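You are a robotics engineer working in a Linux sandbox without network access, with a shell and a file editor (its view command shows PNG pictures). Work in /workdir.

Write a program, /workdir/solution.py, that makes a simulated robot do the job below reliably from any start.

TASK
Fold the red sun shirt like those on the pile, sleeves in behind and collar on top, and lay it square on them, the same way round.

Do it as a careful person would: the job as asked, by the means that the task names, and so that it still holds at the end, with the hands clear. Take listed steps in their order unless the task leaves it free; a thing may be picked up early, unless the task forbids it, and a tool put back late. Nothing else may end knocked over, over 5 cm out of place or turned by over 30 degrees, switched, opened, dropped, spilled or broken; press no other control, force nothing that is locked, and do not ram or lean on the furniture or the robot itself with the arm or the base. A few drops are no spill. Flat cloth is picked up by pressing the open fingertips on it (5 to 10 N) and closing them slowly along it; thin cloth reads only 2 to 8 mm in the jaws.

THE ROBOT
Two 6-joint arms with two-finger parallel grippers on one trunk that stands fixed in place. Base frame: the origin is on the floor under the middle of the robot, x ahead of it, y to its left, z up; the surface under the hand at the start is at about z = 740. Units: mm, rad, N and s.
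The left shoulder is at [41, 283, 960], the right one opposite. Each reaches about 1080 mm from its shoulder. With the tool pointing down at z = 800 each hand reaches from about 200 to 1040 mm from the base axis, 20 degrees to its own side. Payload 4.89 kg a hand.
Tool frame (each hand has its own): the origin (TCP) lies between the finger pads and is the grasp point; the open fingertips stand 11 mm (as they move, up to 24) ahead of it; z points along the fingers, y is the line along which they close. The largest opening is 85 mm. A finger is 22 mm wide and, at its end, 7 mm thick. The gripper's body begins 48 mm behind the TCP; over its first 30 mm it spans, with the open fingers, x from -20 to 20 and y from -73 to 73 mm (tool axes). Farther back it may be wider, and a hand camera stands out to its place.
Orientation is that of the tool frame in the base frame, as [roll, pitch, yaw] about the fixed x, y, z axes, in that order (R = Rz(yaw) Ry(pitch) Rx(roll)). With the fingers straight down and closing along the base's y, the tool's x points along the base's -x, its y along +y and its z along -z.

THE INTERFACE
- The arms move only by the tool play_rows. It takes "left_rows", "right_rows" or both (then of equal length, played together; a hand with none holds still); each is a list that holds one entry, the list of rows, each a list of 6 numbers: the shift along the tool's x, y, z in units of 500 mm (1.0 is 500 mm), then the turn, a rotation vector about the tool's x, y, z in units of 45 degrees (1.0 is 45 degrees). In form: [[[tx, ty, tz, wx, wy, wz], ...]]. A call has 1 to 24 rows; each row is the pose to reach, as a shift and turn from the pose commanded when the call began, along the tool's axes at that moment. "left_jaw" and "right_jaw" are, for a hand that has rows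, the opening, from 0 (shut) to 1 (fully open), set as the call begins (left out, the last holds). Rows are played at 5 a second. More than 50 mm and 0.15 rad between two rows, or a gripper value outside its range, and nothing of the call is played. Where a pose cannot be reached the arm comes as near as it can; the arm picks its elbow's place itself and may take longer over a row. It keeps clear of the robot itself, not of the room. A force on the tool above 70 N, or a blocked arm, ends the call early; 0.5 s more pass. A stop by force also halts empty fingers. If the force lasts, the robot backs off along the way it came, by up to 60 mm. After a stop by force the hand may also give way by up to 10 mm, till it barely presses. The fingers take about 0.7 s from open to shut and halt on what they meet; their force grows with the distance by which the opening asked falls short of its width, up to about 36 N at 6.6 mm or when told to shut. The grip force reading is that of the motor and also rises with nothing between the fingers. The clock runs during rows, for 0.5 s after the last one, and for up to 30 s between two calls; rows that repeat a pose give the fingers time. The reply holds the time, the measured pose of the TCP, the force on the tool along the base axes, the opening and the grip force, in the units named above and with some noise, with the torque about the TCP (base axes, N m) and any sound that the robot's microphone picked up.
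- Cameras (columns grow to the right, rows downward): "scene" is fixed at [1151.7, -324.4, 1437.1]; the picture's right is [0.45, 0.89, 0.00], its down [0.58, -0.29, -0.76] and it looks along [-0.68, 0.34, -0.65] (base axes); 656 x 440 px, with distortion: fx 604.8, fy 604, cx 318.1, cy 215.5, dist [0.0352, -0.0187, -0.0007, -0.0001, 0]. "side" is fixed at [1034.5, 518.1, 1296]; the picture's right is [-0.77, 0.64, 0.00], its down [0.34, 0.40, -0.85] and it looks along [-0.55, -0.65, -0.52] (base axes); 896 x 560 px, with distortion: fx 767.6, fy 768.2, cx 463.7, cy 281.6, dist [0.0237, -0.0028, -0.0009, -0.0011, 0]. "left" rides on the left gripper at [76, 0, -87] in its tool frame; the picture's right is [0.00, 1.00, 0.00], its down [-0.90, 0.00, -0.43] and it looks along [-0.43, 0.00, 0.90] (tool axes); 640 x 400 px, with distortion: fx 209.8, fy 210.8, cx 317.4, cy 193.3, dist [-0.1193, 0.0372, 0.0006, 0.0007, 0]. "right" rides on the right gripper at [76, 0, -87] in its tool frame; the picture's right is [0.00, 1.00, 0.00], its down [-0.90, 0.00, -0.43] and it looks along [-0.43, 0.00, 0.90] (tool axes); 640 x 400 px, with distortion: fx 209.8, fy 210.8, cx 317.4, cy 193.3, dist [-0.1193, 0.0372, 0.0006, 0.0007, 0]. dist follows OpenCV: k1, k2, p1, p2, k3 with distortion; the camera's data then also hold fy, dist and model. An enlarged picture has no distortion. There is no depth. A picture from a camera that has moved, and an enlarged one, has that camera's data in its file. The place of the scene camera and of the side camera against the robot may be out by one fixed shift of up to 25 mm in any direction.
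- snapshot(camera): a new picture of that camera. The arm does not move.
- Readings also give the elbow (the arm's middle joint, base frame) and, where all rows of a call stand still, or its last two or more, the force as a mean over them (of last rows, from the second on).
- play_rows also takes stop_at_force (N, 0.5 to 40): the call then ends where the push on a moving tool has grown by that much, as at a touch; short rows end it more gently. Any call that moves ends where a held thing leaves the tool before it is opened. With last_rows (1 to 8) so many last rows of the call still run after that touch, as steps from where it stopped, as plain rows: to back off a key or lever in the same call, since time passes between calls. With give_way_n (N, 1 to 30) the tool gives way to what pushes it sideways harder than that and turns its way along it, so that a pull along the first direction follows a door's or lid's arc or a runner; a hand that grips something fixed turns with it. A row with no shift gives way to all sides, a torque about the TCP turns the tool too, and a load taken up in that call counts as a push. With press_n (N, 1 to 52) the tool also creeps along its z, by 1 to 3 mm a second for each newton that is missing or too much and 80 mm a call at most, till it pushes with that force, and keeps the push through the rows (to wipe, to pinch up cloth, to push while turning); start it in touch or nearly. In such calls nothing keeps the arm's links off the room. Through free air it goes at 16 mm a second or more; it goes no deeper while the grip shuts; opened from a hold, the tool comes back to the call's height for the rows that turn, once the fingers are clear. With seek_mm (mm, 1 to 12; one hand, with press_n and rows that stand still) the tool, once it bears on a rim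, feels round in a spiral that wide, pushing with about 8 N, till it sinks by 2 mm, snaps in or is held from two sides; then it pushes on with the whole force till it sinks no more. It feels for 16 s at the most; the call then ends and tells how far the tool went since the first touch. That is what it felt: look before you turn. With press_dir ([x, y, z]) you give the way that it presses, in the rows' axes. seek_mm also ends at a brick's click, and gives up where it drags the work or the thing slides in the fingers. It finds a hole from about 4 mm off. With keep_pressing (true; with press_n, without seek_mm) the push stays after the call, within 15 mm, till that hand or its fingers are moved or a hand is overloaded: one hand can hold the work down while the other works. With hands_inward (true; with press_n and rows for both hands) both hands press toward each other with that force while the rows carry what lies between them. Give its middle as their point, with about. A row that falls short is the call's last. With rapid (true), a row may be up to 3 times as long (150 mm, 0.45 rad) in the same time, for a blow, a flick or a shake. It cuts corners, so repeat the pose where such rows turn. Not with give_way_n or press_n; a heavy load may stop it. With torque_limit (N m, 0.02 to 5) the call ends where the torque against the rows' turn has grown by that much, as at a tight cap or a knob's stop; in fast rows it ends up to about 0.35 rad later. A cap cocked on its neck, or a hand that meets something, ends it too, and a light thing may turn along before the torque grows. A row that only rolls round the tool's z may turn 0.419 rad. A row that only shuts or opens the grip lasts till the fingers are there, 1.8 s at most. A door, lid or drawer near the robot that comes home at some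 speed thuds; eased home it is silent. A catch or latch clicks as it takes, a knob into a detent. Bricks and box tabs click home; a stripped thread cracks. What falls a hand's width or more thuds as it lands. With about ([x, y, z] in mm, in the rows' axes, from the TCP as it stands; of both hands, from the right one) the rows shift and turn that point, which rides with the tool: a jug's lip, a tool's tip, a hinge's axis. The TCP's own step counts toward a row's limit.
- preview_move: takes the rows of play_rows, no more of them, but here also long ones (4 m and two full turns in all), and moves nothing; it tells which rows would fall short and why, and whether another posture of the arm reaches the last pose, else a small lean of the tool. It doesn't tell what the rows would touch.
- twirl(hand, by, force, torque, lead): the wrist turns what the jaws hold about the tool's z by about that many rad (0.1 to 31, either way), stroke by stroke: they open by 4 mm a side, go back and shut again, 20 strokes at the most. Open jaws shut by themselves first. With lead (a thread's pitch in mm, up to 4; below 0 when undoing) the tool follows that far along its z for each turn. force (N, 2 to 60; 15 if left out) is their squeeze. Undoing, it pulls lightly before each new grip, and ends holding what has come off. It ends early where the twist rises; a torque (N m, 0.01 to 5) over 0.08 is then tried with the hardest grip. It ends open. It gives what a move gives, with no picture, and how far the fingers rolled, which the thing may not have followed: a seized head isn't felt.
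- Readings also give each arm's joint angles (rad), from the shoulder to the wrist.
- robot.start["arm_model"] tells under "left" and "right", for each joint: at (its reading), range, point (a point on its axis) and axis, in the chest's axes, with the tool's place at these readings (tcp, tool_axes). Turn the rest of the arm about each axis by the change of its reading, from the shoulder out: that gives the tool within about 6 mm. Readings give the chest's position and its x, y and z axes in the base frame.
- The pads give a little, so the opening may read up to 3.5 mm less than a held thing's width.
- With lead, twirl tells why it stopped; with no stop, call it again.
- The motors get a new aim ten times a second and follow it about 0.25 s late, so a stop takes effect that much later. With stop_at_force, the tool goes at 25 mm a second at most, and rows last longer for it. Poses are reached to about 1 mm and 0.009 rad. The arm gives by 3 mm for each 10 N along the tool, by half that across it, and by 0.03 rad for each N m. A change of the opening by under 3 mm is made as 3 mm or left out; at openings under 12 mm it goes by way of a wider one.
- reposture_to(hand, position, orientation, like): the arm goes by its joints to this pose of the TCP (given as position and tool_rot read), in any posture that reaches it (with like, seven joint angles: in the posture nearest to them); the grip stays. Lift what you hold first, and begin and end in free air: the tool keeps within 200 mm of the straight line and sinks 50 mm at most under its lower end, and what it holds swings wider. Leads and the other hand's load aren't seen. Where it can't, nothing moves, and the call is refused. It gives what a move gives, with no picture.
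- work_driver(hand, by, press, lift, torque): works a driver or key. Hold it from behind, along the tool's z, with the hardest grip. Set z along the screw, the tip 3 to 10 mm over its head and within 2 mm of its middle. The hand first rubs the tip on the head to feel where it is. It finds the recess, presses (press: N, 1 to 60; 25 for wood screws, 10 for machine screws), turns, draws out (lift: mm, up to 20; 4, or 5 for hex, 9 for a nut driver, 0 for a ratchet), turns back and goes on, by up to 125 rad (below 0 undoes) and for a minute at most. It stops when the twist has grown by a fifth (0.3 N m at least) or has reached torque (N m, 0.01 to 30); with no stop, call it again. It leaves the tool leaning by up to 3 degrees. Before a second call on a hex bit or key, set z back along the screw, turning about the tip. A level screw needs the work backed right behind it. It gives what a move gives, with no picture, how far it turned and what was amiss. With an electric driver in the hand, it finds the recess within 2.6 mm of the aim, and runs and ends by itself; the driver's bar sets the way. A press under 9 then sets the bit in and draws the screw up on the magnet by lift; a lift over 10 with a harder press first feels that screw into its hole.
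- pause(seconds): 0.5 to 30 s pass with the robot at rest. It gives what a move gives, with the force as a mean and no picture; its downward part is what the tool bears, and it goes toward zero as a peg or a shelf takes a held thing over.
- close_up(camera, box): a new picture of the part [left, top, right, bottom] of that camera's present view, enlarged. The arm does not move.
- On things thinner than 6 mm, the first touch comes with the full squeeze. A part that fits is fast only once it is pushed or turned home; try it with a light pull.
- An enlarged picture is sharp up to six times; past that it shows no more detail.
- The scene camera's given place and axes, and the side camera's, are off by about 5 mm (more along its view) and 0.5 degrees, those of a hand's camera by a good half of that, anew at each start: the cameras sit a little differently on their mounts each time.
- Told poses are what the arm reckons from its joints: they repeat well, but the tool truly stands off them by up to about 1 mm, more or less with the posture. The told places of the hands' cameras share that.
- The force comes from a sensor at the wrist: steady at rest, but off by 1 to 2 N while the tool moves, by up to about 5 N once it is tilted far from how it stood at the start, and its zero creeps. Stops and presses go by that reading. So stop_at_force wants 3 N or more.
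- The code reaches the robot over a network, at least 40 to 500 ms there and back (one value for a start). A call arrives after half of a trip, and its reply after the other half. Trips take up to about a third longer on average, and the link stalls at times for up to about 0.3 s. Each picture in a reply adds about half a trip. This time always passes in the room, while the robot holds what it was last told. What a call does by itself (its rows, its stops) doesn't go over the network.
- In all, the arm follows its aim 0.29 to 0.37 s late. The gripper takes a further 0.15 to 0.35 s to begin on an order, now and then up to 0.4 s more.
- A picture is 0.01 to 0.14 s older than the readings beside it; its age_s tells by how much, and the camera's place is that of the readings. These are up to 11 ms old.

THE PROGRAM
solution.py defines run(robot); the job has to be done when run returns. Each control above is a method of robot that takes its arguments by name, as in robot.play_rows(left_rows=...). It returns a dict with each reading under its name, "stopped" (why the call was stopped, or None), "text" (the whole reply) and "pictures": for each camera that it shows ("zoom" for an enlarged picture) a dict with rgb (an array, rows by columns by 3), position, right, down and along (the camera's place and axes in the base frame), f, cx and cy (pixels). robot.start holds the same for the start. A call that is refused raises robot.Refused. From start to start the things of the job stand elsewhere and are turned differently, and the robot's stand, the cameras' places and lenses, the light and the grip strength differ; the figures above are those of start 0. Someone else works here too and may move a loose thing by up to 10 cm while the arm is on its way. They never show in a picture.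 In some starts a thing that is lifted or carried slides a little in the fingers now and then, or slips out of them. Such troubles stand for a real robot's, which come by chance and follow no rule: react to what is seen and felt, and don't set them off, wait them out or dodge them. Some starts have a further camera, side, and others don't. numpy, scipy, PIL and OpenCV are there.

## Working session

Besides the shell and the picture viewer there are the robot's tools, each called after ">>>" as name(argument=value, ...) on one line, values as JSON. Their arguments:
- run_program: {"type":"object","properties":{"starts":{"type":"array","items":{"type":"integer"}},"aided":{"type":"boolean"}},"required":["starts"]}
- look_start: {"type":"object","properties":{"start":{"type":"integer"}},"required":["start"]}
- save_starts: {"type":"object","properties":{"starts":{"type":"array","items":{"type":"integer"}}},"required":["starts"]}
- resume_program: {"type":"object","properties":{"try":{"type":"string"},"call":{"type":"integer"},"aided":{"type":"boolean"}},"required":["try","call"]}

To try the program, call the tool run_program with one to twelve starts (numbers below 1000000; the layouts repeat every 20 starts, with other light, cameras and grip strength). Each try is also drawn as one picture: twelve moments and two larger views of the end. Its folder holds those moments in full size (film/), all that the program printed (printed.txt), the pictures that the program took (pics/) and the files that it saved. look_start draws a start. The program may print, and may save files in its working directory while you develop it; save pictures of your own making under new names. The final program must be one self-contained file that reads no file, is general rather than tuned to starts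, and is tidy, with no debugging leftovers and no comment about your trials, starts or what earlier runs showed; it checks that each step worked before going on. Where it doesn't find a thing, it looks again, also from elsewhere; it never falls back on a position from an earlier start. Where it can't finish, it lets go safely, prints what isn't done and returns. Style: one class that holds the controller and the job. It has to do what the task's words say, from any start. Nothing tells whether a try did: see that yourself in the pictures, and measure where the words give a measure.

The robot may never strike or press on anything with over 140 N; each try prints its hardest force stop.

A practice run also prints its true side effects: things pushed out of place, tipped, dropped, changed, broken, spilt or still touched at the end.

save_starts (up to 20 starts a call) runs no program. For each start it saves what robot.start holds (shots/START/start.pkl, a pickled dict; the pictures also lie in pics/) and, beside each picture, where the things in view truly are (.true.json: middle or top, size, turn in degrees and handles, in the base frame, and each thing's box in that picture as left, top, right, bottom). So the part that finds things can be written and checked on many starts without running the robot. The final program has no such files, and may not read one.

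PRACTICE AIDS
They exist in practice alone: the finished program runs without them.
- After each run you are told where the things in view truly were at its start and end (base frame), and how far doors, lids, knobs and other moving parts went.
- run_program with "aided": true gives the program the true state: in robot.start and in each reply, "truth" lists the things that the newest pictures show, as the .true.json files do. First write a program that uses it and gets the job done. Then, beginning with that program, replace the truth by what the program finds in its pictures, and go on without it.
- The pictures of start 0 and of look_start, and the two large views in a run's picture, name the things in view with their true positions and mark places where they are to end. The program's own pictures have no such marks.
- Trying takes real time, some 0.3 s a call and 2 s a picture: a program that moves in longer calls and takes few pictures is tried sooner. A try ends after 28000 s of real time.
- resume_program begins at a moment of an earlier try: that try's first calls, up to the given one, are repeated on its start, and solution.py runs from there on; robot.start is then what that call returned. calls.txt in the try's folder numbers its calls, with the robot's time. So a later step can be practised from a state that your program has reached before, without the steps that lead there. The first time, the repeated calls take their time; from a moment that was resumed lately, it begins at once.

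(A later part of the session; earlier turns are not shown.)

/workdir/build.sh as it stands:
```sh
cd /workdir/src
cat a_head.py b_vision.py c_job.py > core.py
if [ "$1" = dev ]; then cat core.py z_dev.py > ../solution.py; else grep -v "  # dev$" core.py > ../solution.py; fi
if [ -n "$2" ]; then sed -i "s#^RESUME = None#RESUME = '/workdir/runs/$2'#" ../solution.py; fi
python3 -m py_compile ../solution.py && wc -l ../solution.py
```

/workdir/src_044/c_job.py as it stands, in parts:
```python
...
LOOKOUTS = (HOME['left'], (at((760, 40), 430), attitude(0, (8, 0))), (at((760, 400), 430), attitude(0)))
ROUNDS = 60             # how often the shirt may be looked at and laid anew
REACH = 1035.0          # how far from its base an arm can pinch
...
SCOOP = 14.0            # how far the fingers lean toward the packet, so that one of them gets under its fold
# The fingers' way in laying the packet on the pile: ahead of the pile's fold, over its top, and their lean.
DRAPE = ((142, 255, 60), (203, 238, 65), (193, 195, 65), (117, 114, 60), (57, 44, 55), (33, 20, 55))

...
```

```bash
cd /workdir && sed -n 420,845p src/c_job.py
```

```text
            path = [((830, (self.spot(hand)[1] + 100) / 2), 400), ((830, y + 20), 560), ((830, y), 520),
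                    ((830, y + 380), 110), ((830, min(y + 520, self.left_edge - 80)), 18)]
        else:
            path = [((820, self.spot(hand)[1]), 480), ((820, y + 20), 480), ((800, y + 230), 30)]
        lift = {hand: (at(self.spot(hand), max(60, self.height(hand) + 20)), self.yaw(hand))}
        ways = [[lift] + [{hand: (at(xy, height), yaw)} for xy, height in path] for yaw in (self.yaw(hand), 0)]
        self.carry([hand], *ways)
        self.release([hand])
        self.laid = 'strip'

    def lay_by_one(self, target):
        """Picks the shirt up near a point and lays it out as a strip; tells whether a hand could reach."""
        for hand in HANDS:
            spot = self.nearest_usable(hand, target)
            if spot is not None:
                grips, strain = self.grips({hand: spot}, 90, 90)
                if strain < FORBIDDEN:
                    self.pinch(grips, [hand], top=30)
                    self.lay_strip(hand)
                    return True
        return False

    @staticmethod
    def pair(yaws, middle, height, angle, half, lean=None):
        """A stop for two hands that hold the shirt between them and face that way."""
        stop = {}
        for hand, side in zip(HANDS, (1, -1)):
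            yaw = yaws[hand] + angle
            stop[hand] = (at(middle + side * half * towards(angle + 90), height),
                          yaw if lean is None else attitude(yaw, lean * towards(angle)))
        return stop

    def hang(self, left, right, turn=0.0):
        """Lifts the shirt by two points and pulls it taut: the hands' yaws and half their span, or None.

        The holds are chosen so that the hands can turn on by so much."""
        spots = {hand: self.nearest_usable(hand, target) for hand, target in zip(HANDS, (left, right))}
        if any(spot is None for spot in spots.values()):
            return None
        middle, half = (spots['left'] + spots['right']) / 2, distance(*spots.values()) / 2
        angle = wrap(bearing(spots['left'] - spots['right']) - 90)
        if abs(angle) > 115:
            return None
        grips, strain = self.grips(spots, angle + 90, 90, turn - angle)
        yaws = {hand: yaw_and_lean(grips[hand][1])[0] - angle for hand in HANDS}
        aloft = np.array([self.near_edge + 160, max(95, self.pile_left() + 50 + half)])
        stops = [self.pair(yaws, middle + 25 * unit(aloft - middle), 80, angle, 0.97 * half),
                 self.pair(yaws, aloft + [15, -25], 300, 0.55 * angle, 0.95 * half),
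                 self.pair(yaws, aloft, HANGING, -5, 0.95 * half)]
        if max(strain, self.route(stops, grips)[1]) >= FORBIDDEN:
            return None
        self.pinch(grips, HANDS, top=15)
        self.carry(HANDS, stops)
        wider = [self.pair(yaws, aloft, HANGING, -5, span) for span in np.linspace(0.95 * half, max(275, half), 8)[1:]]
        self.play([{hand: (stop[hand][0], self.pose[hand][1]) for hand in HANDS} for stop in wider], stop_at_force=3)
        self.check_hold(HANDS)
        return yaws, distance(self.spot('left'), self.spot('right')) / 2 - 6

    def lay_toward_robot(self, yaws, half):
        """Touches the hanging shirt down far off and draws it flat toward the table's near edge."""
        lane = max(70, self.pile_left() + max(240, half + 50))
        end = np.array([self.near_edge + 43, lane + 25])
        ways = []
        for far in range(1085, 940, -15):
            ways.append([self.pair(yaws, np.array([900, lane + 10]), HANGING - 5, -5, half),
                         self.pair(yaws, np.array([far, lane]), 440, -5, half),
                         self.pair(yaws, np.array([far, lane]), 395, -5, half),
                         self.pair(yaws, end + [107, -5], 70, -3, half, 45),
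                         self.pair(yaws, end + [42, 0], 25, -1, half, 40),
                         self.pair(yaws, end, 14, 0, half, 40)])
        self.carry(HANDS, *ways, step=46)
        self.release(HANDS)

    def lay_sideways(self, yaws, half, shake_out):
        """Lays the shirt that hangs by its hem across the table, collar to the left.

        Sleeves hang toward the side that lay underneath. To shake them out, the other side is set down first."""
        lane = Frame(np.array([self.near_edge + 208, max(-66, self.pile_left() + 66)]), 85)
        ways = []
        for far in min(470, self.left_edge - 150 - lane.origin[1]) - np.arange(0, 80, 15):
            path = [(far - 230, HANGING)]
            if shake_out:
                path += [(far - 230, 410), (far - 20, 190), (far - 20, 330)]
            path += [(far, 445), (far - 10, 395), (100, 70), (0, 15)]
            ways.append([self.pair(yaws, place(lane, (along, 0)), height, lane.angle - 180, half)
                         for along, height in path])
        self.carry(HANDS, *ways, step=46)
        self.release(HANDS)

    def lay_by_two(self, spots):
        """Stretches the shirt between two points and lays it down; tells whether the hands could reach."""
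        left, right = sorted(spots, key=lambda spot: -spot[1])
        hold = self.hang(left, right) or self.hang(right, left)
        if hold:
            self.lay_toward_robot(*hold)
            self.laid = 'pair'
        return bool(hold)

    def lay_by_hem(self, facing, front_up, swap):
        """Lays the shirt out by its hem, turning it over if the hands swap corners; tells whether they could reach."""
        left, right = (corner(self.sight.points, facing + off) for off in (45, -45))
        hold = self.hang(right, left, -100) if swap else self.hang(left, right)
        if hold:
            self.lay_sideways(*hold, not front_up)
            self.laid = 'hem'
        return bool(hold)

    def likely_ends(self, laid, sleeves):
        """Two points to stretch the shirt between, its sleeves where they can be told; or None."""
        points, sure = self.sight.points, [sleeve for sleeve in sleeves if sleeve.score > 0.35]
        if len(sure) == 2:
            return [sleeve.spot for sleeve in sure]
        for spot in self.held if laid else []:
            if sure and (distance(spot, sure[0].other) < 160 or laid == 'strip' and distance(spot, sure[0].spot) > 300):
                return [spot, sure[0].spot]
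        if laid == 'strip':
            return [self.held[0], corner(points, bearing(points.mean(0) - self.held[0]))]
        if laid == 'hem':
            return [corner(points, 30), corner(points, 150)]
        return None

    def open_up(self):
        """Makes the move that brings the shirt nearest to lying flat, by what shows and how it was last laid."""
        laid, self.laid = self.laid, None
        # Laid by its sleeves, the shirt has its top turned over, so the sun then tells nothing.
        front_up = self.sight.letters or self.sight.sun and laid != 'pair'
        if laid == 'pair' or laid == 'hem' and front_up:
            score, facing = find_hem(self.sight, 0 if laid == 'pair' else -90)
            if score > 0.5 and self.lay_by_hem(facing, front_up, laid == 'hem'):
                return
        sleeves = find_sleeves(self.sight)
        ends = self.likely_ends(laid, sleeves)
        if ends and distance(*ends) > 150 and self.lay_by_two(ends):
            return
        odds = [(sleeve.score * self.chance.uniform(0.5, 1), sleeve.spot) for sleeve in sleeves]
        guesses = [spot for score, spot in sorted(odds, key=lambda odd: -odd[0]) if score > 0.08]
        guesses += [corner(self.sight.points, angle) for angle in self.angles]
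        self.angles = self.angles[1:] + self.angles[:1]
        if not any(self.lay_by_one(guess) for guess in guesses):
            raise Trouble('the shirt is out of reach')

    def spread(self):
        """Works on the shirt till it lies flat with its back up, and gives its frame."""
        while self.rounds < ROUNDS:
            self.rounds += 1
            if self.covered:
                self.attempt(self.clear_pile, self.let_go)
            self.look()
            frame, flatness = fit_flat(self.sight)
            if not self.sight.sun and flatness > 0.74 - 0.003 * self.rounds:
                self.laid = None
                return frame
            self.open_up()
        raise Trouble('it could not be spread out')

    # ----- folding -----

    def plan_fold(self, paths, closing, leeway, steady, arc, landing):
        """The strain, the pinches and the stops for taking cloth through a low arc along each hand's (from, to)."""
        shifts = {hand: end - start for hand, (start, end) in paths.items()}
        grips, strain = self.grips({hand: path[0] for hand, path in paths.items()}, closing, leeway,
                                   shifts=shifts if steady else None)
        stops = [{hand: (at(grips[hand][0][:2] + shift * (1 - np.cos(turn)) / 2,
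                            10 + (landing - 10) * turn / np.pi + arc * np.linalg.norm(shift) / 2 * np.sin(turn)),
                         grips[hand][1] if steady else yaw_and_lean(grips[hand][1])[0])
                  for hand, shift in shifts.items()} for turn in np.radians([25, 50, 75, 100, 125, 150, 177])]
        return max(strain, self.route(stops, grips)[1]), grips, stops

    def turn_over(self, moves, closing, arc, landing, opening=26.0, steady=False):
        """Turns cloth over along each (from, to) of moves; if steady, the hands keep their lean where they can."""
        for leeway, keep in ((10, True), (20, True)) * steady + ((10, False), (30, False), (50, False)):
            strain, grips, stops = min((self.plan_fold(dict(zip(hands, moves)), closing, leeway, keep, arc, landing)
                                        for hands in (HANDS, HANDS[::-1])), key=lambda plan: plan[0])
            if strain < FORBIDDEN:
                hands = list(stops[0])
                self.pinch(grips, hands, opening, landing)
                self.carry(hands, stops, step=25)
                self.release(hands)
                return
        raise Trouble('a fold is out of reach')

    def refit(self, frame, outlines):
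        """Looks at the shirt and gives its frame anew, by its collar and some other outlines."""
        self.look(8)
        frame, fits = fit_outlines(self.sight, frame, [(COLLAR, 7), *outlines], 24, 6)
        if fits[0] < 0.4:
            raise Trouble('the collar no longer lies flat')
        return frame

    def fold_side(self, frame, side):
        """Folds a side in by its sleeve and its hem. The crease tapers, so that the hem ends up hidden."""
        uv = local(frame, np.concatenate([self.usable(hand) for hand in HANDS])) * [1, side]
        moves = []
        for part, angle, slack in zip((uv[:, 0] > -235, uv[:, 0] <= -235), (70, 120), (18, -8)):
            u, v = corner(uv[part], angle)
            moves.append(place(frame, [(u, side * v), (u, side * (2 * self.pile.half_width + slack - v))]))
        self.turn_over(moves, frame.angle + 90, 0.55, 15)

    def turn_cuff_in(self, frame, side):
        """Turns in a cuff that has fallen back over the crease, if one shows as a step in the outline."""
        levels = np.arange(-35, -160, -4)
        reach = profile(self.sight.points, frame, side, levels)
        first = np.argmax(reach[4:] - reach[:-4])
        crease, cuff = reach[first], reach[first + 4:first + 9].max()
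        if reach[first + 4] - crease < 7:
            return False
        spot = levels[first] - 24, side * max(crease + 13, cuff - 8)
        self.turn_over([place(frame, [spot, (-115, -side * 5)])], frame.angle, 0.6, 22)
        return True

    def slide_shirt_near(self, frame):
        """Slides the shirt by its folded side to the table's near edge, so that its far side is in easy reach."""
        goal = Frame(np.array([self.near_edge + 14 + self.pile.half_width, frame.origin[1]]), 90)
        paths = {hand: (place(frame, uv), place(goal, uv)) for hand, uv in zip(HANDS, ((-80, 66), (-350, 58)))}
        self.slide(paths, yaw=0, top=6, force=5)
        return goal

    def fold_sides(self, frame):
        """Folds both sides in with their sleeves, the near one first; gives the shirt's frame."""
        levels = np.arange(-40, -400, -20)
        outlines = [(SHOULDER * MIRROR, 8), (SIDE * MIRROR, 14)]
        for side in (1, -1):
            self.fold_side(frame, side)
            frame = self.refit(self.slide_shirt_near(frame) if side == 1 else frame, outlines)
            if self.turn_cuff_in(frame, side):
                frame = self.refit(frame, outlines)
            made = profile(self.sight.points, frame, side, levels)
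            print('made', side, made.round().astype(int).tolist())  # dev
            if made[:8].min() < self.pile.half_width - 22 or made.max() > self.pile.half_width + 16:
                raise Trouble('a side did not fold in straight')
            outlines = [(np.stack([levels, side * made], -1), 6)]
        return frame

    def fold_hem(self, frame):
        """Folds the hem up to the collar; gives about where the packet lies, as a frame at the middle of that fold."""
        left, right = (profile(self.sight.points, frame, side, (-50, -80, -110, -360, -380, -400)) for side in (1, -1))
        upper, lower = ((left - right) / 2).reshape(2, 3).mean(1)
        uv = local(frame, self.usable('right'))
        fold, moves = COLLAR_U - self.pile.length + FOLD_SHIFT, []
        for v in (60, -60):
            u = uv[np.abs(uv[:, 1] - lower - v) < 8, 0].min(initial=0) + 12
            moves.append(place(frame, [(u, lower + v), (2 * fold - u - 37, upper + v)]))
        self.turn_over(moves, frame.angle, 0.6, 25, opening=36, steady=True)
        return Frame(place(frame, (fold, upper)), frame.angle)

    def find_packet(self, frame):
        """Finds the folded shirt near a frame at the middle of its fold, and gives that frame anew.

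        The hand looks just as it does at the pile, so that an error in its camera's place cancels out."""
        over = Frame(place(frame, (45, 0)), frame.angle - 180)
        height = 12 + self.pile.seen_height - self.pile.height
        self.sight = make_sight(*self.view_cloth(over, place(frame, (100, 0)), height))
        points, levels = self.sight.points, np.arange(25, 160, 10)
        for _ in range(3):
            u, v = local(frame, points).T
            middle = np.percentile(v, [3, 97]).mean()
            frame = Frame(place(frame, (u[np.abs(v - middle) < 40].min(), middle)), frame.angle)
            left, right = (profile(points, frame, side, levels) for side in (1, -1))
            slope, middle = np.polyfit(levels, (left - right) / 2, 1)
            frame = Frame(place(frame, (0, middle)), frame.angle + np.degrees(np.arctan(slope)))
        length, width = np.ptp(local(frame, points), axis=0)
        print('packet', round(length), round(width), frame.origin.round(), round(frame.angle, 1), round(len(u) * CELL ** 2 / (length * width), 2))  # dev
        if (abs(length - self.pile.length) > 36 or abs(width - 2 * self.pile.half_width) > 25
                or len(points) * CELL ** 2 < 0.75 * length * width):
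            raise Trouble('the packet is not the shape of the pile')
        return frame

    # ----- stacking -----

    def fold_grips(self, packet, facing):
        """Poses for pinching the packet's fold, and the same as holds in a frame there that faces the given way."""
        frame = Frame(place(packet, (FOLD_GRIP[0], 0)), facing)
        spots = {hand: place(frame, (0, side * FOLD_GRIP[1])) for hand, side in zip(HANDS, (1, -1))}
        for scoop in (SCOOP, SCOOP / 2, 0):
            grips, strain = self.grips(spots, facing, 0, -facing / 2, lean=-scoop * towards(facing))
            if strain < FORBIDDEN:
                unturn = Rotation.from_euler('zy', (-facing, -scoop), degrees=True).as_matrix()
                return grips, {hand: (local(frame, tip[:2]), unturn @ axes) for hand, (tip, axes) in grips.items()}
        raise Trouble('the packet is out of reach')

    def by_fold(self, holds, frame, along, height, lean):
        """A stop at which the hands keep their holds and lean forward by about so much, and its strain."""
        turns = np.array([(-ahead, frame.angle + skew) for ahead in range(0, 81, 5) for skew in range(-35, 36, 5)])
        costs = 0.3 * (turns[:, 0] + lean) ** 2 + (turns[:, 1] - frame.angle) ** 2
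        turns = Rotation.from_euler('yz', turns, degrees=True).as_matrix()
        return self.settle({hand: (np.tile(at(place(frame, offset + [along, 0]), height), (len(turns), 1)),
                                   turns @ axes, costs) for hand, (offset, axes) in holds.items()})

    def drape_stops(self, holds, fold):
        """The stops for laying the hanging packet on a pile with that fold, and their worst strain."""
        stops = [self.by_fold(holds, fold, along, self.pile.height + height, lean) for along, height, lean in DRAPE]
        return [stop for stop, _ in stops], max(strain for _, strain in stops)

    def draw_pile_near(self, holds):
        """Slides the pile toward the robot under a light press, if the left arm can't reach its far end."""
        if not self.find_pile_again(self.pile.sun.origin):
            raise Trouble('the pile was lost from sight')
        self.home = self.home or self.pile
        folds = (Frame(place(self.home.fold, (-nearer, 0)), self.pile.fold.angle) for nearer in range(0, 180, 10))
        goal = next((fold for fold in folds if self.drape_stops(holds, fold)[1] < EASY), None)
        if goal is None:
            raise Trouble('the pile is out of reach')
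        shift, middle = goal.origin - self.pile.fold.origin, self.pile.corners.mean(0)
        if distance(shift, 0) > 5:
            self.slide({'right': (middle, middle + shift + 14 * unit(shift))}, goal.angle, self.pile.height, 8)
            self.pile = self.pile.shifted(shift)
            if not self.find_pile_again(self.pile.sun.origin):
                raise Trouble('the pile was lost from sight')

    def push_pile_back(self):
        """Slides the pile back to where it stood, with the fingertips low against it; tells whether it had to."""
        length = local(self.pile.fold, self.home.fold.origin)[0] if self.home else 0.0
        if length < 12:
            return False
        fold = self.pile.fold
        axes = attitude(fold.angle, 35 * towards(fold.angle))
        path = (-50, 120), (-45, 1), (length + 3, 1), (length - 40, 8), (length - 45, 130)
        above, before, end, clear, away = ({'right': (at(place(fold, (u, 0)), height), axes)} for u, height in path)
        self.move_empty({'left': ASIDE['left'], **above}, jaws={'right': FULL_OPENING})
        self.travel([before, end], step=16, anyhow=True)
        self.pile = self.pile.shifted(length * towards(fold.angle))
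        self.move_empty(clear)
        self.move_empty(away)
        return True

    def clear_pile(self):
        """Takes the shirt off the pile if it lies there, and puts the pile back in its place."""
        self.move_empty({'left': ASIDE['left']})
        if not self.find_pile_again(self.pile.sun.origin):
            grips, _ = self.grips({'right': self.pile.sun.origin}, self.pile.fold.angle + 90, 90)
            self.pinch(grips, ['right'], 40, self.pile.height + 45, self.pile.height)
            self.carry(['right'], [{'right': (at(self.spot('right'), 420), self.yaw('right'))}])
            self.lay_strip('right')
            if not self.find_pile_again(self.pile.sun.origin):
                raise Trouble('the shirt did not come off the pile')
        self.covered = False
        self.push_pile_back()

    def drape(self, holds, packet):
        """Lifts the packet that the hands hold, turns it, and lays it on the pile from its collar to its fold."""
        halfway = Frame((packet.origin + self.pile.corners.mean(0)) / 2, (packet.angle + self.pile.fold.angle) / 2)
        approach = [self.by_fold(holds, *stop)[0] for stop in
                    ((packet, -30, 90, 0), (packet, -55, 190, 0), (packet, -30, 290, 0), (halfway, 0, 300, 30))]
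        stops = self.drape_stops(holds, self.pile.fold)[0]
        self.covered = True
        self.carry(HANDS, approach + stops[:1], step=32)
        self.carry(HANDS, stops[1:], step=22)
        self.stay(HANDS, {hand: 26 for hand in HANDS})
        self.travel([self.by_fold(holds, self.pile.fold, -50, self.pile.height + height, lean)[0]
                     for height, lean in ((38, 45), (130, 30))], step=25, anyhow=True)
        self.move_empty({'left': ASIDE['left']})

    def find_shirt_on_pile(self):
        """The frame of the shirt's print, where it lies face up and flat on the pile."""
        top = self.view_stack(self.pile.sun.origin)
        if top is None or not 10 < top.height - self.pile.seen_height < 52:
            raise Trouble('it does not lie flat on the pile')
        turn = wrap(top.sun.angle - self.pile.sun.angle)
        if abs(turn) > 45:
            raise Trouble('it lies the wrong way round')
        # The pile's own lettering may show beside the shirt's, so that the wrong ray was taken.
        return Frame(top.sun.origin, self.pile.sun.angle + wrap(turn, 360 / RAYS))

    def check_edges(self, allowed):
        if np.any(self.overhang() > allowed):
            raise Trouble('cloth sticks out over the pile')

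    def stack(self, frame):
        """Lays the packet on the pile with its front up, and sees that it lies square and the pile is in its place."""
        packet = self.find_packet(frame)
        self.draw_pile_near(self.fold_grips(packet, wrap(packet.angle + 180))[1])
        allowed = np.maximum(OVERHANG, self.overhang() + 4)
        packet = self.find_packet(packet)
        facing = wrap(packet.angle + 180)
        grips, holds = self.fold_grips(packet, facing)
        self.pinch(grips, HANDS, 50, 25, firm=FOLD_PINCH)
        self.drape(holds, Frame(packet.origin, facing))
        sun = self.find_shirt_on_pile()
        offset, turn = local(self.pile.sun, sun.origin), wrap(sun.angle - self.pile.sun.angle)
        print('offset', offset.round(), round(turn, 1))  # dev
        if np.any(np.abs(offset) > OFFSET) or abs(turn) > 7:
            raise Trouble('it does not lie square on the pile')
        self.check_edges(allowed)
        for _ in range(2):
            if self.push_pile_back():
                sun = self.find_shirt_on_pile()
                angle = sun.angle - turn
                self.pile = self.pile._replace(sun=Frame(place(Frame(sun.origin, angle), -offset), angle))
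                self.check_edges(allowed + 6)
        if distance(self.pile.sun.origin, self.home.sun.origin) > 40:
            raise Trouble('the pile is not back in its place')

    # ----- the whole -----

    @staticmethod
    def attempt(*steps):
        """Takes each of the steps, whatever came of the one before."""
        for step in steps:
            with suppress(Trouble):
                step()

    def work(self):
        self.survey()
        while True:
            try:
                self.stack(self.fold_hem(self.fold_sides(self.spread())))
                return
            except Trouble:
                self.attempt(self.let_go)
                if self.rounds >= ROUNDS - 12 * self.covered:
                    raise

    def run(self):
        try:
            self.work()
        except Trouble as trouble:
            print('Not done: the shirt does not lie neatly folded on the pile, because %s.' % trouble)
            self.attempt(self.let_go, self.push_pile_back)
        self.attempt(lambda: self.move_empty(ASIDE, jaws={hand: FULL_OPENING for hand in HANDS}))


def run(robot):
    Job(robot).run()
```

```bash
cd /workdir && sed -i 's/(57, 44, 55), (33, 20, 55))/(53, 44, 55), (29, 20, 55))/' src/c_job.py && python3 - <<'E'
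import re
p='/workdir/src/c_job.py'
s=open(p).read()
old=s[s.index("ROUNDS = 60"):s.index("# The fingers' way in laying")]
lines=[]
for l in old.splitlines():
    code,c=l.split('#',1)
    lines.append(code.rstrip().ljust(26)+'#'+c)
s=s.replace(old,'\n'.join(lines)+'\n')
open(p,'w').write(s)
E
bash build.sh && grep -n "print\|# dev" solution.py; awk 'length>120{print FILENAME": "FNR": "length}' solution.py; sed -n '440,462p' solution.py; python3 -m pyflakes solution.py 2>&1 | head; cp -r src src_045
```

```text
1280 ../solution.py
155:RAYS = 12       # how many rays the printed sun has
212:    """Masks of the red cloth and of its yellow print."""
239:    """The middles of the printed suns that show whole, or nearly so."""
251:    """The direction of that ray of a printed sun which points most nearly the given way."""
259:def find_print(view, near, within):
260:    """The frame of a shirt's print: the sun's middle, and its ray that points away from the lettering; or None."""
318:    """The pile: the frame of its top shirt's print, its height as felt and as seen, and its size."""
741:        """Looks down on the sun near a point: the print's frame, its height and the cloth around it; or None."""
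753:        frame = find_print((views[0] + views[1]) / 2, near, 130)
1212:        """The frame of the shirt's print, where it lies face up and flat on the pile."""
1274:            print('Not done: the shirt does not lie neatly folded on the pile, because %s.' % trouble)
    return frame, min(fits[0] - 0.08, fits.min(), 1.4 - abs(hem - HEM_U) / 60, 1 - 5 * creases, (sleeves - 150) / 30)


# ----- the job -----

HOME = {'left': (at((800, 200), 430), attitude(0, (8, 0))), 'right': (at((760, -330), 250), attitude(0))}
ASIDE = {'left': (at((660, 500), 360), attitude(0)), 'right': HOME['right']}
LOOKOUTS = (HOME['left'], (at((760, 40), 430), attitude(0, (8, 0))), (at((760, 400), 430), attitude(0)))
ROUNDS = 60               # how often the shirt may be looked at and laid anew
REACH = 1035.0            # how far from its base an arm can pinch
HANGING = 455.0           # the height at which the shirt hangs clear of the table
FIRM_PINCH = 1.2          # the opening that a good pinch of cloth reads at least
OPEN_TIPS = 12.0          # how much shorter the fingers are when wide open
ROUNDED_EDGE = 5.0        # how much of a folded shirt's edge is hidden from above
FOLD_SHIFT = 21.0         # how far a pinch of the packet's fold moves that fold toward the hem
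FOLD_GRIP = (18, 65)      # where each hand holds the packet: how far from its fold, and from its middle
FOLD_PINCH = 4.0          # the opening that a pinch of all the packet's layers reads at least
OFFSET = (18, 14)         # how far the shirt's sun may lie from the pile's, along it and across it
OVERHANG = (12, 16, 12)   # how far the shirt may stick out past the pile's side, fold and collar
SCOOP = 14.0              # how far the fingers lean toward the packet, so that one of them gets under its fold
# The fingers' way in laying the packet on the pile: ahead of the pile's fold, over its top, and their lean.
DRAPE = ((142, 255, 60), (203, 238, 65), (193, 195, 65), (117, 114, 60), (53, 44, 55), (29, 20, 55))
python3.13: No module named pyflakes
```

>>> run_program(starts=[400,401,403,404,407,408,409,412,415,416,417,419])

```text
start 400: the program ran to its end; ended at 915 s after 357 calls; force stops 0; side effects: none; picture: runs/045_start400/film.png
truly, at the start (base frame, mm): red sun shirt middle [822.0, 9.0, 766.0], its own corners (two of the hem, then the upper outer ends) [[840.0, 1.0, 741.0], [806.0, 60.0, 741.0], [784.0, 96.0, 745.0], [888.0, -64.0, 741.0]], the middle of its top edge [822.0, 124.0, 741.0], 24% lying open; folded sun shirt middle [832.0, -353.0, 771.0], turned -72.0 degrees
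truly, at the end (base frame, mm): red sun shirt middle [822.0, -354.0, 795.0], its own corners (two of the hem, then the upper outer ends) [[912.0, -288.0, 787.0], [931.0, -356.0, 791.0], [831.0, -333.0, 805.0], [853.0, -361.0, 796.0]], the middle of its top edge [922.0, -322.0, 796.0], 27% lying open; folded sun shirt middle [832.0, -353.0, 771.0], turned -72.0 degrees; folded sun shirt middle [845.0, -353.0, 750.0], turned -74.0 degrees

start 401: the program ran to its end; ended at 276 s after 128 calls; force stops 0; side effects: none; picture: runs/045_start401/film.png
truly, at the start (base frame, mm): red sun shirt middle [822.0, 9.0, 766.0], its own corners (two of the hem, then the upper outer ends) [[840.0, 1.0, 741.0], [806.0, 60.0, 741.0], [784.0, 96.0, 745.0], [888.0, -64.0, 741.0]], the middle of its top edge [822.0, 124.0, 741.0], 24% lying open; folded sun shirt middle [831.0, -305.0, 771.0], turned -92.0 degrees; folded sun shirt middle [842.0, -315.0, 750.0], turned -94.0 degrees
truly, at the end (base frame, mm): red sun shirt middle [813.0, -300.0, 797.0], its own corners (two of the hem, then the upper outer ends) [[929.0, -251.0, 787.0], [917.0, -317.0, 788.0], [844.0, -339.0, 800.0], [826.0, -327.0, 792.0]], the middle of its top edge [912.0, -296.0, 801.0], 24% lying open; folded sun shirt middle [831.0, -305.0, 771.0], turned -92.0 degrees; folded sun shirt middle [842.0, -315.0, 750.0], turned -94.0 degrees

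start 403: the program ran to its end; ended at 293 s after 128 calls; force stops 0; side effects: none; picture: runs/045_start403/film.png
truly, at the start (base frame, mm): red sun shirt middle [822.0, 9.0, 766.0], its own corners (two of the hem, then the upper outer ends) [[840.0, 1.0, 741.0], [806.0, 60.0, 741.0], [784.0, 96.0, 745.0], [888.0, -64.0, 741.0]], the middle of its top edge [822.0, 124.0, 741.0], 24% lying open; folded sun shirt middle [871.0, -261.0, 771.0], turned -84.0 degrees
truly, at the end (base frame, mm): red sun shirt middle [855.0, -264.0, 797.0], its own corners (two of the hem, then the upper outer ends) [[958.0, -209.0, 792.0], [961.0, -293.0, 794.0], [871.0, -310.0, 795.0], [868.0, -241.0, 796.0]], the middle of its top edge [962.0, -261.0, 794.0], 25% lying open; folded sun shirt middle [871.0, -261.0, 771.0], turned -84.0 degrees; folded sun shirt middle [885.0, -264.0, 750.0], turned -87.0 degrees

start 404: the program ran to its end; ended at 731 s after 306 calls; force stops 0; side effects: none; picture: runs/045_start404/film.png
truly, at the start (base frame, mm): red sun shirt middle [822.0, 9.0, 766.0], its own corners (two of the hem, then the upper outer ends) [[840.0, 1.0, 741.0], [806.0, 60.0, 741.0], [784.0, 96.0, 745.0], [888.0, -64.0, 741.0]], the middle of its top edge [822.0, 124.0, 741.0], 24% lying open; folded sun shirt middle [816.0, -356.0, 771.0], turned -72.0 degrees; folded sun shirt middle [829.0, -356.0, 750.0], turned -74.0 degrees
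truly, at the end (base frame, mm): red sun shirt middle [808.0, -360.0, 798.0], its own corners (two of the hem, then the upper outer ends) [[890.0, -291.0, 787.0], [905.0, -371.0, 786.0], [879.0, -388.0, 811.0], [837.0, -339.0, 804.0]], the middle of its top edge [899.0, -319.0, 785.0], 26% lying open; folded sun shirt middle [816.0, -356.0, 771.0], turned -72.0 degrees; folded sun shirt middle [829.0, -356.0, 750.0], turned -74.0 degrees

start 407: the program ran to its end; ended at 394 s after 184 calls; force stops 0; side effects: none; picture: runs/045_start407/film.png
truly, at the start (base frame, mm): red sun shirt middle [822.0, 9.0, 766.0], its own corners (two of the hem, then the upper outer ends) [[840.0, 1.0, 741.0], [806.0, 60.0, 741.0], [784.0, 96.0, 745.0], [888.0, -64.0, 741.0]], the middle of its top edge [822.0, 124.0, 741.0], 24% lying open; folded sun shirt middle [822.0, -335.0, 771.0], turned -102.0 degrees; folded sun shirt middle [830.0, -348.0, 750.0], turned -105.0 degrees
truly, at the end (base frame, mm): red sun shirt middle [829.0, -335.0, 799.0], its own corners (two of the hem, then the upper outer ends) [[922.0, -307.0, 794.0], [916.0, -373.0, 790.0], [858.0, -346.0, 807.0], [843.0, -365.0, 795.0]], the middle of its top edge [922.0, -371.0, 788.0], 25% lying open; folded sun shirt middle [828.0, -332.0, 771.0], turned -101.0 degrees; folded sun shirt middle [830.0, -344.0, 750.0], turned -103.0 degrees

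start 408: the program ran to its end; ended at 309 s after 143 calls; force stops 0; side effects: none; picture: runs/045_start408/film.png
truly, at the start (base frame, mm): red sun shirt middle [822.0, 9.0, 766.0], its own corners (two of the hem, then the upper outer ends) [[840.0, 1.0, 741.0], [806.0, 60.0, 741.0], [784.0, 96.0, 745.0], [888.0, -64.0, 741.0]], the middle of its top edge [822.0, 124.0, 741.0], 24% lying open; folded sun shirt middle [810.0, -255.0, 771.0], turned -63.0 degrees; folded sun shirt middle [823.0, -261.0, 750.0], turned -65.0 degrees
truly, at the end (base frame, mm): red sun shirt middle [792.0, -256.0, 800.0], its own corners (two of the hem, then the upper outer ends) [[865.0, -153.0, 795.0], [876.0, -237.0, 791.0], [808.0, -242.0, 808.0], [814.0, -253.0, 792.0]], the middle of its top edge [879.0, -205.0, 786.0], 25% lying open; folded sun shirt middle [810.0, -255.0, 771.0], turned -63.0 degrees; folded sun shirt middle [823.0, -261.0, 750.0], turned -65.0 degrees

start 409: the program ran to its end; ended at 1799 s after 680 calls; force stops 0; side effects: none; picture: runs/045_start409/film.png
truly, at the start (base frame, mm): red sun shirt middle [822.0, 9.0, 766.0], its own corners (two of the hem, then the upper outer ends) [[840.0, 1.0, 741.0], [806.0, 60.0, 741.0], [784.0, 96.0, 745.0], [888.0, -64.0, 741.0]], the middle of its top edge [822.0, 124.0, 741.0], 24% lying open; folded sun shirt middle [842.0, -252.0, 771.0], turned -75.0 degrees; folded sun shirt middle [855.0, -251.0, 750.0], turned -78.0 degrees
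truly, at the end (base frame, mm): red sun shirt middle [839.0, -252.0, 796.0], its own corners (two of the hem, then the upper outer ends) [[928.0, -217.0, 795.0], [956.0, -279.0, 790.0], [842.0, -241.0, 807.0], [855.0, -268.0, 792.0]], the middle of its top edge [939.0, -219.0, 790.0], 28% lying open; folded sun shirt middle [841.0, -252.0, 771.0], turned -75.0 degrees; folded sun shirt middle [855.0, -251.0, 750.0], turned -78.0 degrees

start 412: the program ran to its end; ended at 356 s after 164 calls; force stops 0; side effects: none; picture: runs/045_start412/film.png
truly, at the start (base frame, mm): red sun shirt middle [822.0, 9.0, 766.0], its own corners (two of the hem, then the upper outer ends) [[840.0, 1.0, 741.0], [806.0, 60.0, 741.0], [784.0, 96.0, 745.0], [888.0, -64.0, 741.0]], the middle of its top edge [822.0, 124.0, 741.0], 24% lying open; folded sun shirt middle [856.0, -261.0, 771.0], turned -115.0 degrees; folded sun shirt middle [860.0, -268.0, 750.0], turned -117.0 degrees
truly, at the end (base frame, mm): red sun shirt middle [852.0, -257.0, 797.0], its own corners (two of the hem, then the upper outer ends) [[955.0, -263.0, 791.0], [927.0, -326.0, 792.0], [878.0, -256.0, 811.0], [858.0, -295.0, 794.0]], the middle of its top edge [948.0, -301.0, 788.0], 27% lying open; folded sun shirt middle [858.0, -259.0, 771.0], turned -113.0 degrees; folded sun shirt middle [856.0, -263.0, 750.0], turned -117.0 degrees

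start 415: the program ran to its end; ended at 407 s after 178 calls; force stops 1, the hardest at 70 N; side effects: none; picture: runs/045_start415/film.png
truly, at the start (base frame, mm): red sun shirt middle [822.0, 9.0, 766.0], its own corners (two of the hem, then the upper outer ends) [[840.0, 1.0, 741.0], [806.0, 60.0, 741.0], [784.0, 96.0, 745.0], [888.0, -64.0, 741.0]], the middle of its top edge [822.0, 124.0, 741.0], 24% lying open; folded sun shirt middle [874.0, -269.0, 771.0], turned -86.0 degrees; folded sun shirt middle [887.0, -274.0, 750.0], turned -89.0 degrees
truly, at the end (base frame, mm): red sun shirt middle [856.0, -273.0, 798.0], its own corners (two of the hem, then the upper outer ends) [[957.0, -217.0, 784.0], [962.0, -297.0, 795.0], [843.0, -306.0, 800.0], [909.0, -271.0, 798.0]], the middle of its top edge [959.0, -275.0, 796.0], 25% lying open; folded sun shirt middle [874.0, -269.0, 771.0], turned -86.0 degrees; folded sun shirt middle [887.0, -274.0, 750.0], turned -89.0 degrees

start 416: the program ran to its end; ended at 321 s after 149 calls; force stops 0; side effects: none; picture: runs/045_start416/film.png
truly, at the start (base frame, mm): red sun shirt middle [822.0, 9.0, 766.0], its own corners (two of the hem, then the upper outer ends) [[840.0, 1.0, 741.0], [806.0, 60.0, 741.0], [784.0, 96.0, 745.0], [888.0, -64.0, 741.0]], the middle of its top edge [822.0, 124.0, 741.0], 24% lying open; folded sun shirt middle [926.0, -302.0, 771.0], turned -107.0 degrees; folded sun shirt middle [933.0, -312.0, 750.0], turned -110.0 degrees
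truly, at the end (base frame, mm): red sun shirt middle [915.0, -294.0, 798.0], its own corners (two of the hem, then the upper outer ends) [[1036.0, -302.0, 788.0], [1010.0, -345.0, 793.0], [925.0, -284.0, 808.0], [923.0, -313.0, 794.0]], the middle of its top edge [1010.0, -325.0, 803.0], 25% lying open; folded sun shirt middle [928.0, -301.0, 771.0], turned -107.0 degrees; folded sun shirt middle [922.0, -306.0, 750.0], turned -110.0 degrees

start 417: the program ran to its end; ended at 342 s after 164 calls; force stops 0; side effects: none; picture: runs/045_start417/film.png
truly, at the start (base frame, mm): red sun shirt middle [822.0, 9.0, 766.0], its own corners (two of the hem, then the upper outer ends) [[840.0, 1.0, 741.0], [806.0, 60.0, 741.0], [784.0, 96.0, 745.0], [888.0, -64.0, 741.0]], the middle of its top edge [822.0, 124.0, 741.0], 24% lying open; folded sun shirt middle [921.0, -265.0, 771.0], turned -107.0 degrees; folded sun shirt middle [928.0, -275.0, 750.0], turned -110.0 degrees
truly, at the end (base frame, mm): red sun shirt middle [923.0, -266.0, 799.0], its own corners (two of the hem, then the upper outer ends) [[1035.0, -235.0, 788.0], [990.0, -338.0, 787.0], [934.0, -330.0, 812.0], [943.0, -276.0, 793.0]], the middle of its top edge [1025.0, -300.0, 783.0], 27% lying open; folded sun shirt middle [923.0, -264.0, 771.0], turned -108.0 degrees; folded sun shirt middle [914.0, -268.0, 750.0], turned -111.0 degrees

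start 419: the program ran to its end; ended at 371 s after 149 calls; force stops 0; side effects: none; picture: runs/045_start419/film.png
truly, at the start (base frame, mm): red sun shirt middle [822.0, 9.0, 766.0], its own corners (two of the hem, then the upper outer ends) [[840.0, 1.0, 741.0], [806.0, 60.0, 741.0], [784.0, 96.0, 745.0], [888.0, -64.0, 741.0]], the middle of its top edge [822.0, 124.0, 741.0], 24% lying open; folded sun shirt middle [893.0, -248.0, 771.0], turned -122.0 degrees; folded sun shirt middle [896.0, -256.0, 750.0], turned -124.0 degrees
truly, at the end (base frame, mm): red sun shirt middle [886.0, -240.0, 797.0], its own corners (two of the hem, then the upper outer ends) [[1017.0, -208.0, 782.0], [950.0, -319.0, 794.0], [901.0, -259.0, 795.0], [889.0, -284.0, 790.0]], the middle of its top edge [976.0, -283.0, 793.0], 26% lying open; folded sun shirt middle [893.0, -244.0, 771.0], turned -121.0 degrees; folded sun shirt middle [887.0, -247.0, 750.0], turned -123.0 degrees
```

```bash
cd /workdir; for s in 400 401 403 404 407 408 409 412 415 416 417 419; do echo "== $s"; cat runs/045_start$s/printed.txt | head -5; done; ls runs/045_start400 runs/045_start400/film; ls runs/045_start400/pics | tail -12; cat dev/hc.py | head -40; cat dev/cat.py
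```

```text
== 400
== 401
== 403
== 404
== 407
== 408
== 409
== 412
== 415
== 416
== 417
== 419
runs/045_start400:
calls.txt
film
film.png
pics
printed.txt
solution.py

runs/045_start400/film:
00_0s.png
01_42s.png
02_73s.png
03_109s.png
04_159s.png
05_223s.png
06_282s.png
07_403s.png
08_559s.png
09_729s.png
10_811s.png
11_915s.png
386_right.json
386_right.png
388_right.json
388_right.png
403_right.json
403_right.png
405_right.json
405_right.png
407_right.json
407_right.png
409_right.json
409_right.png
import sys,glob,json,cv2,numpy as np
sys.path.insert(0,'/workdir/src')
from core import *
def pic(f):
    j=json.load(open(f[:-4]+'.json')); p={k:(np.array(v) if isinstance(v,list) else v) for k,v in j.items()}
    p['rgb']=cv2.imread(f)[...,::-1].copy(); return p
if __name__=='__main__':
    for d in sys.argv[1:]:
        fs=sorted(glob.glob('/workdir/runs/%s/pics/*.png'%d))
        print(d,[(f.split('/')[-1][:-4],int(pic(f)['position'][2]-740)) for f in fs if ('left' in f or 'right' in f) and pic(f)['position'][2]<900])
import sys,cv2,numpy as np
# cat.py height files... : side by side
H=int(sys.argv[1]); ims=[cv2.imread(f) for f in sys.argv[2:]]
ims=[cv2.resize(i,(int(i.shape[1]*H/i.shape[0]),H),interpolation=cv2.INTER_AREA) for i in ims]
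rows=[[]]
for i in ims:
    if sum(j.shape[1] for j in rows[-1])+i.shape[1]>2000 and rows[-1]: rows.append([])
    rows[-1].append(i)
rows=[np.hstack(r) for r in rows]; W=max(r.shape[1] for r in rows)
cv2.imwrite('/workdir/dev/m.png',np.vstack([np.pad(r,((0,2),(0,W-r.shape[1]),(0,0))) for r in rows]))
```

View /workdir/runs/045_start415/film.png

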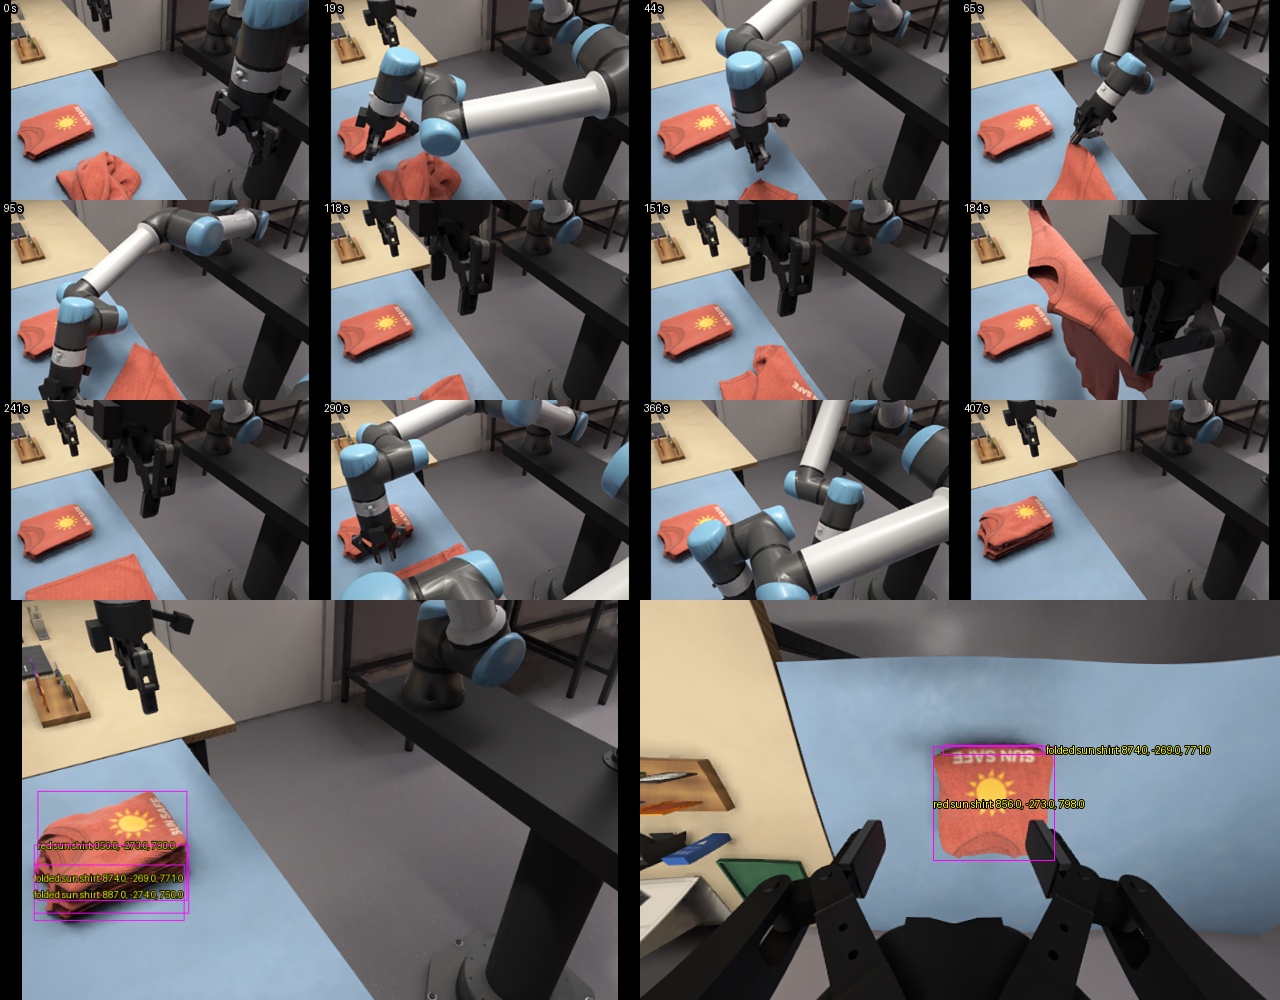

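```bash
cd /workdir && head -c 1500 runs/045_start415/calls.txt; echo; grep -n -i "stop\|force" runs/045_start415/calls.txt | head -40; wc -l runs/045_start415/calls.txt; ls runs/045_start415/pics | grep png | tr '\n' ' '
```

```text
1 2.4 s play_rows
2 2.5 s snapshot
3 2.8 s snapshot
4 4.5 s play_rows
5 4.6 s snapshot
6 6.3 s play_rows
7 6.4 s snapshot
8 8.7 s play_rows
9 10.6 s play_rows
10 11.8 s play_rows
11 13.8 s play_rows
12 15.4 s play_rows
13 15.5 s snapshot
14 15.8 s close_up
15 19.4 s play_rows
16 20.6 s play_rows
17 23.2 s play_rows
18 25.6 s play_rows
19 31.3 s play_rows
20 34.3 s play_rows
21 35.9 s play_rows
22 37.1 s play_rows
23 39.9 s play_rows
24 40.0 s snapshot
25 40.3 s close_up
26 43.7 s play_rows
27 44.9 s play_rows
28 47.1 s play_rows
29 49.3 s play_rows
30 51.4 s play_rows
31 53.6 s play_rows
32 56.8 s play_rows
33 59.9 s play_rows
34 65.5 s play_rows
35 66.9 s play_rows
36 68.7 s play_rows
37 70.1 s play_rows
38 72.9 s play_rows
39 73.0 s snapshot
40 73.3 s close_up
41 77.2 s play_rows
42 78.4 s play_rows
43 80.6 s play_rows
44 86.6 s play_rows
45 88.6 s play_rows
46 94.6 s play_rows
47 98.6 s play_rows
48 101.4 s play_rows
49 103.8 s play_rows
50 109.4 s play_rows
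51 111.8 s play_rows
52 113.6 s play_rows
53 114.8 s play_rows
54 117.6 s play_rows
55 117.7 s snapshot
56 118.0 s close_up
57 121.3 s play_rows
58 122.5 s play_rows
59 124.6 s play_rows
60 126.8 s play_rows
61 128.9 s play_rows
62 131.3 s play_rows
63 134.6 s play_rows
64 137.5 s play_rows
65 143.1 s play_rows
66 144.9 s play_rows
67 146.7 s play_rows
68 148.1 s play_rows
69 150.9 s play_rows
70 151.0 s snapshot
71 151.3 s close_up
72 155.5 s play_rows
73 157.6 s play_rows
74 159.7 s play_rows
75 161.8 s play_rows
76 
178 runs/045_start415/calls.txt
000_left.png 000_right.png 000_scene.png 000_side.png 002_left.png 003_right.png 005_right.png 008_right.png 015_left.png 016_zoom.png 030_left.png 031_zoom.png 050_left.png 051_zoom.png 072_left.png 073_zoom.png 091_left.png 092_zoom.png 114_left.png 115_zoom.png 133_left.png 134_zoom.png 153_left.png 154_zoom.png 167_left.png 168_zoom.png 180_right.png 183_right.png 185_right.png 187_right.png 189_right.png 191_right.png 207_right.png 209_right.png 211_right.png 213_right.png 
```

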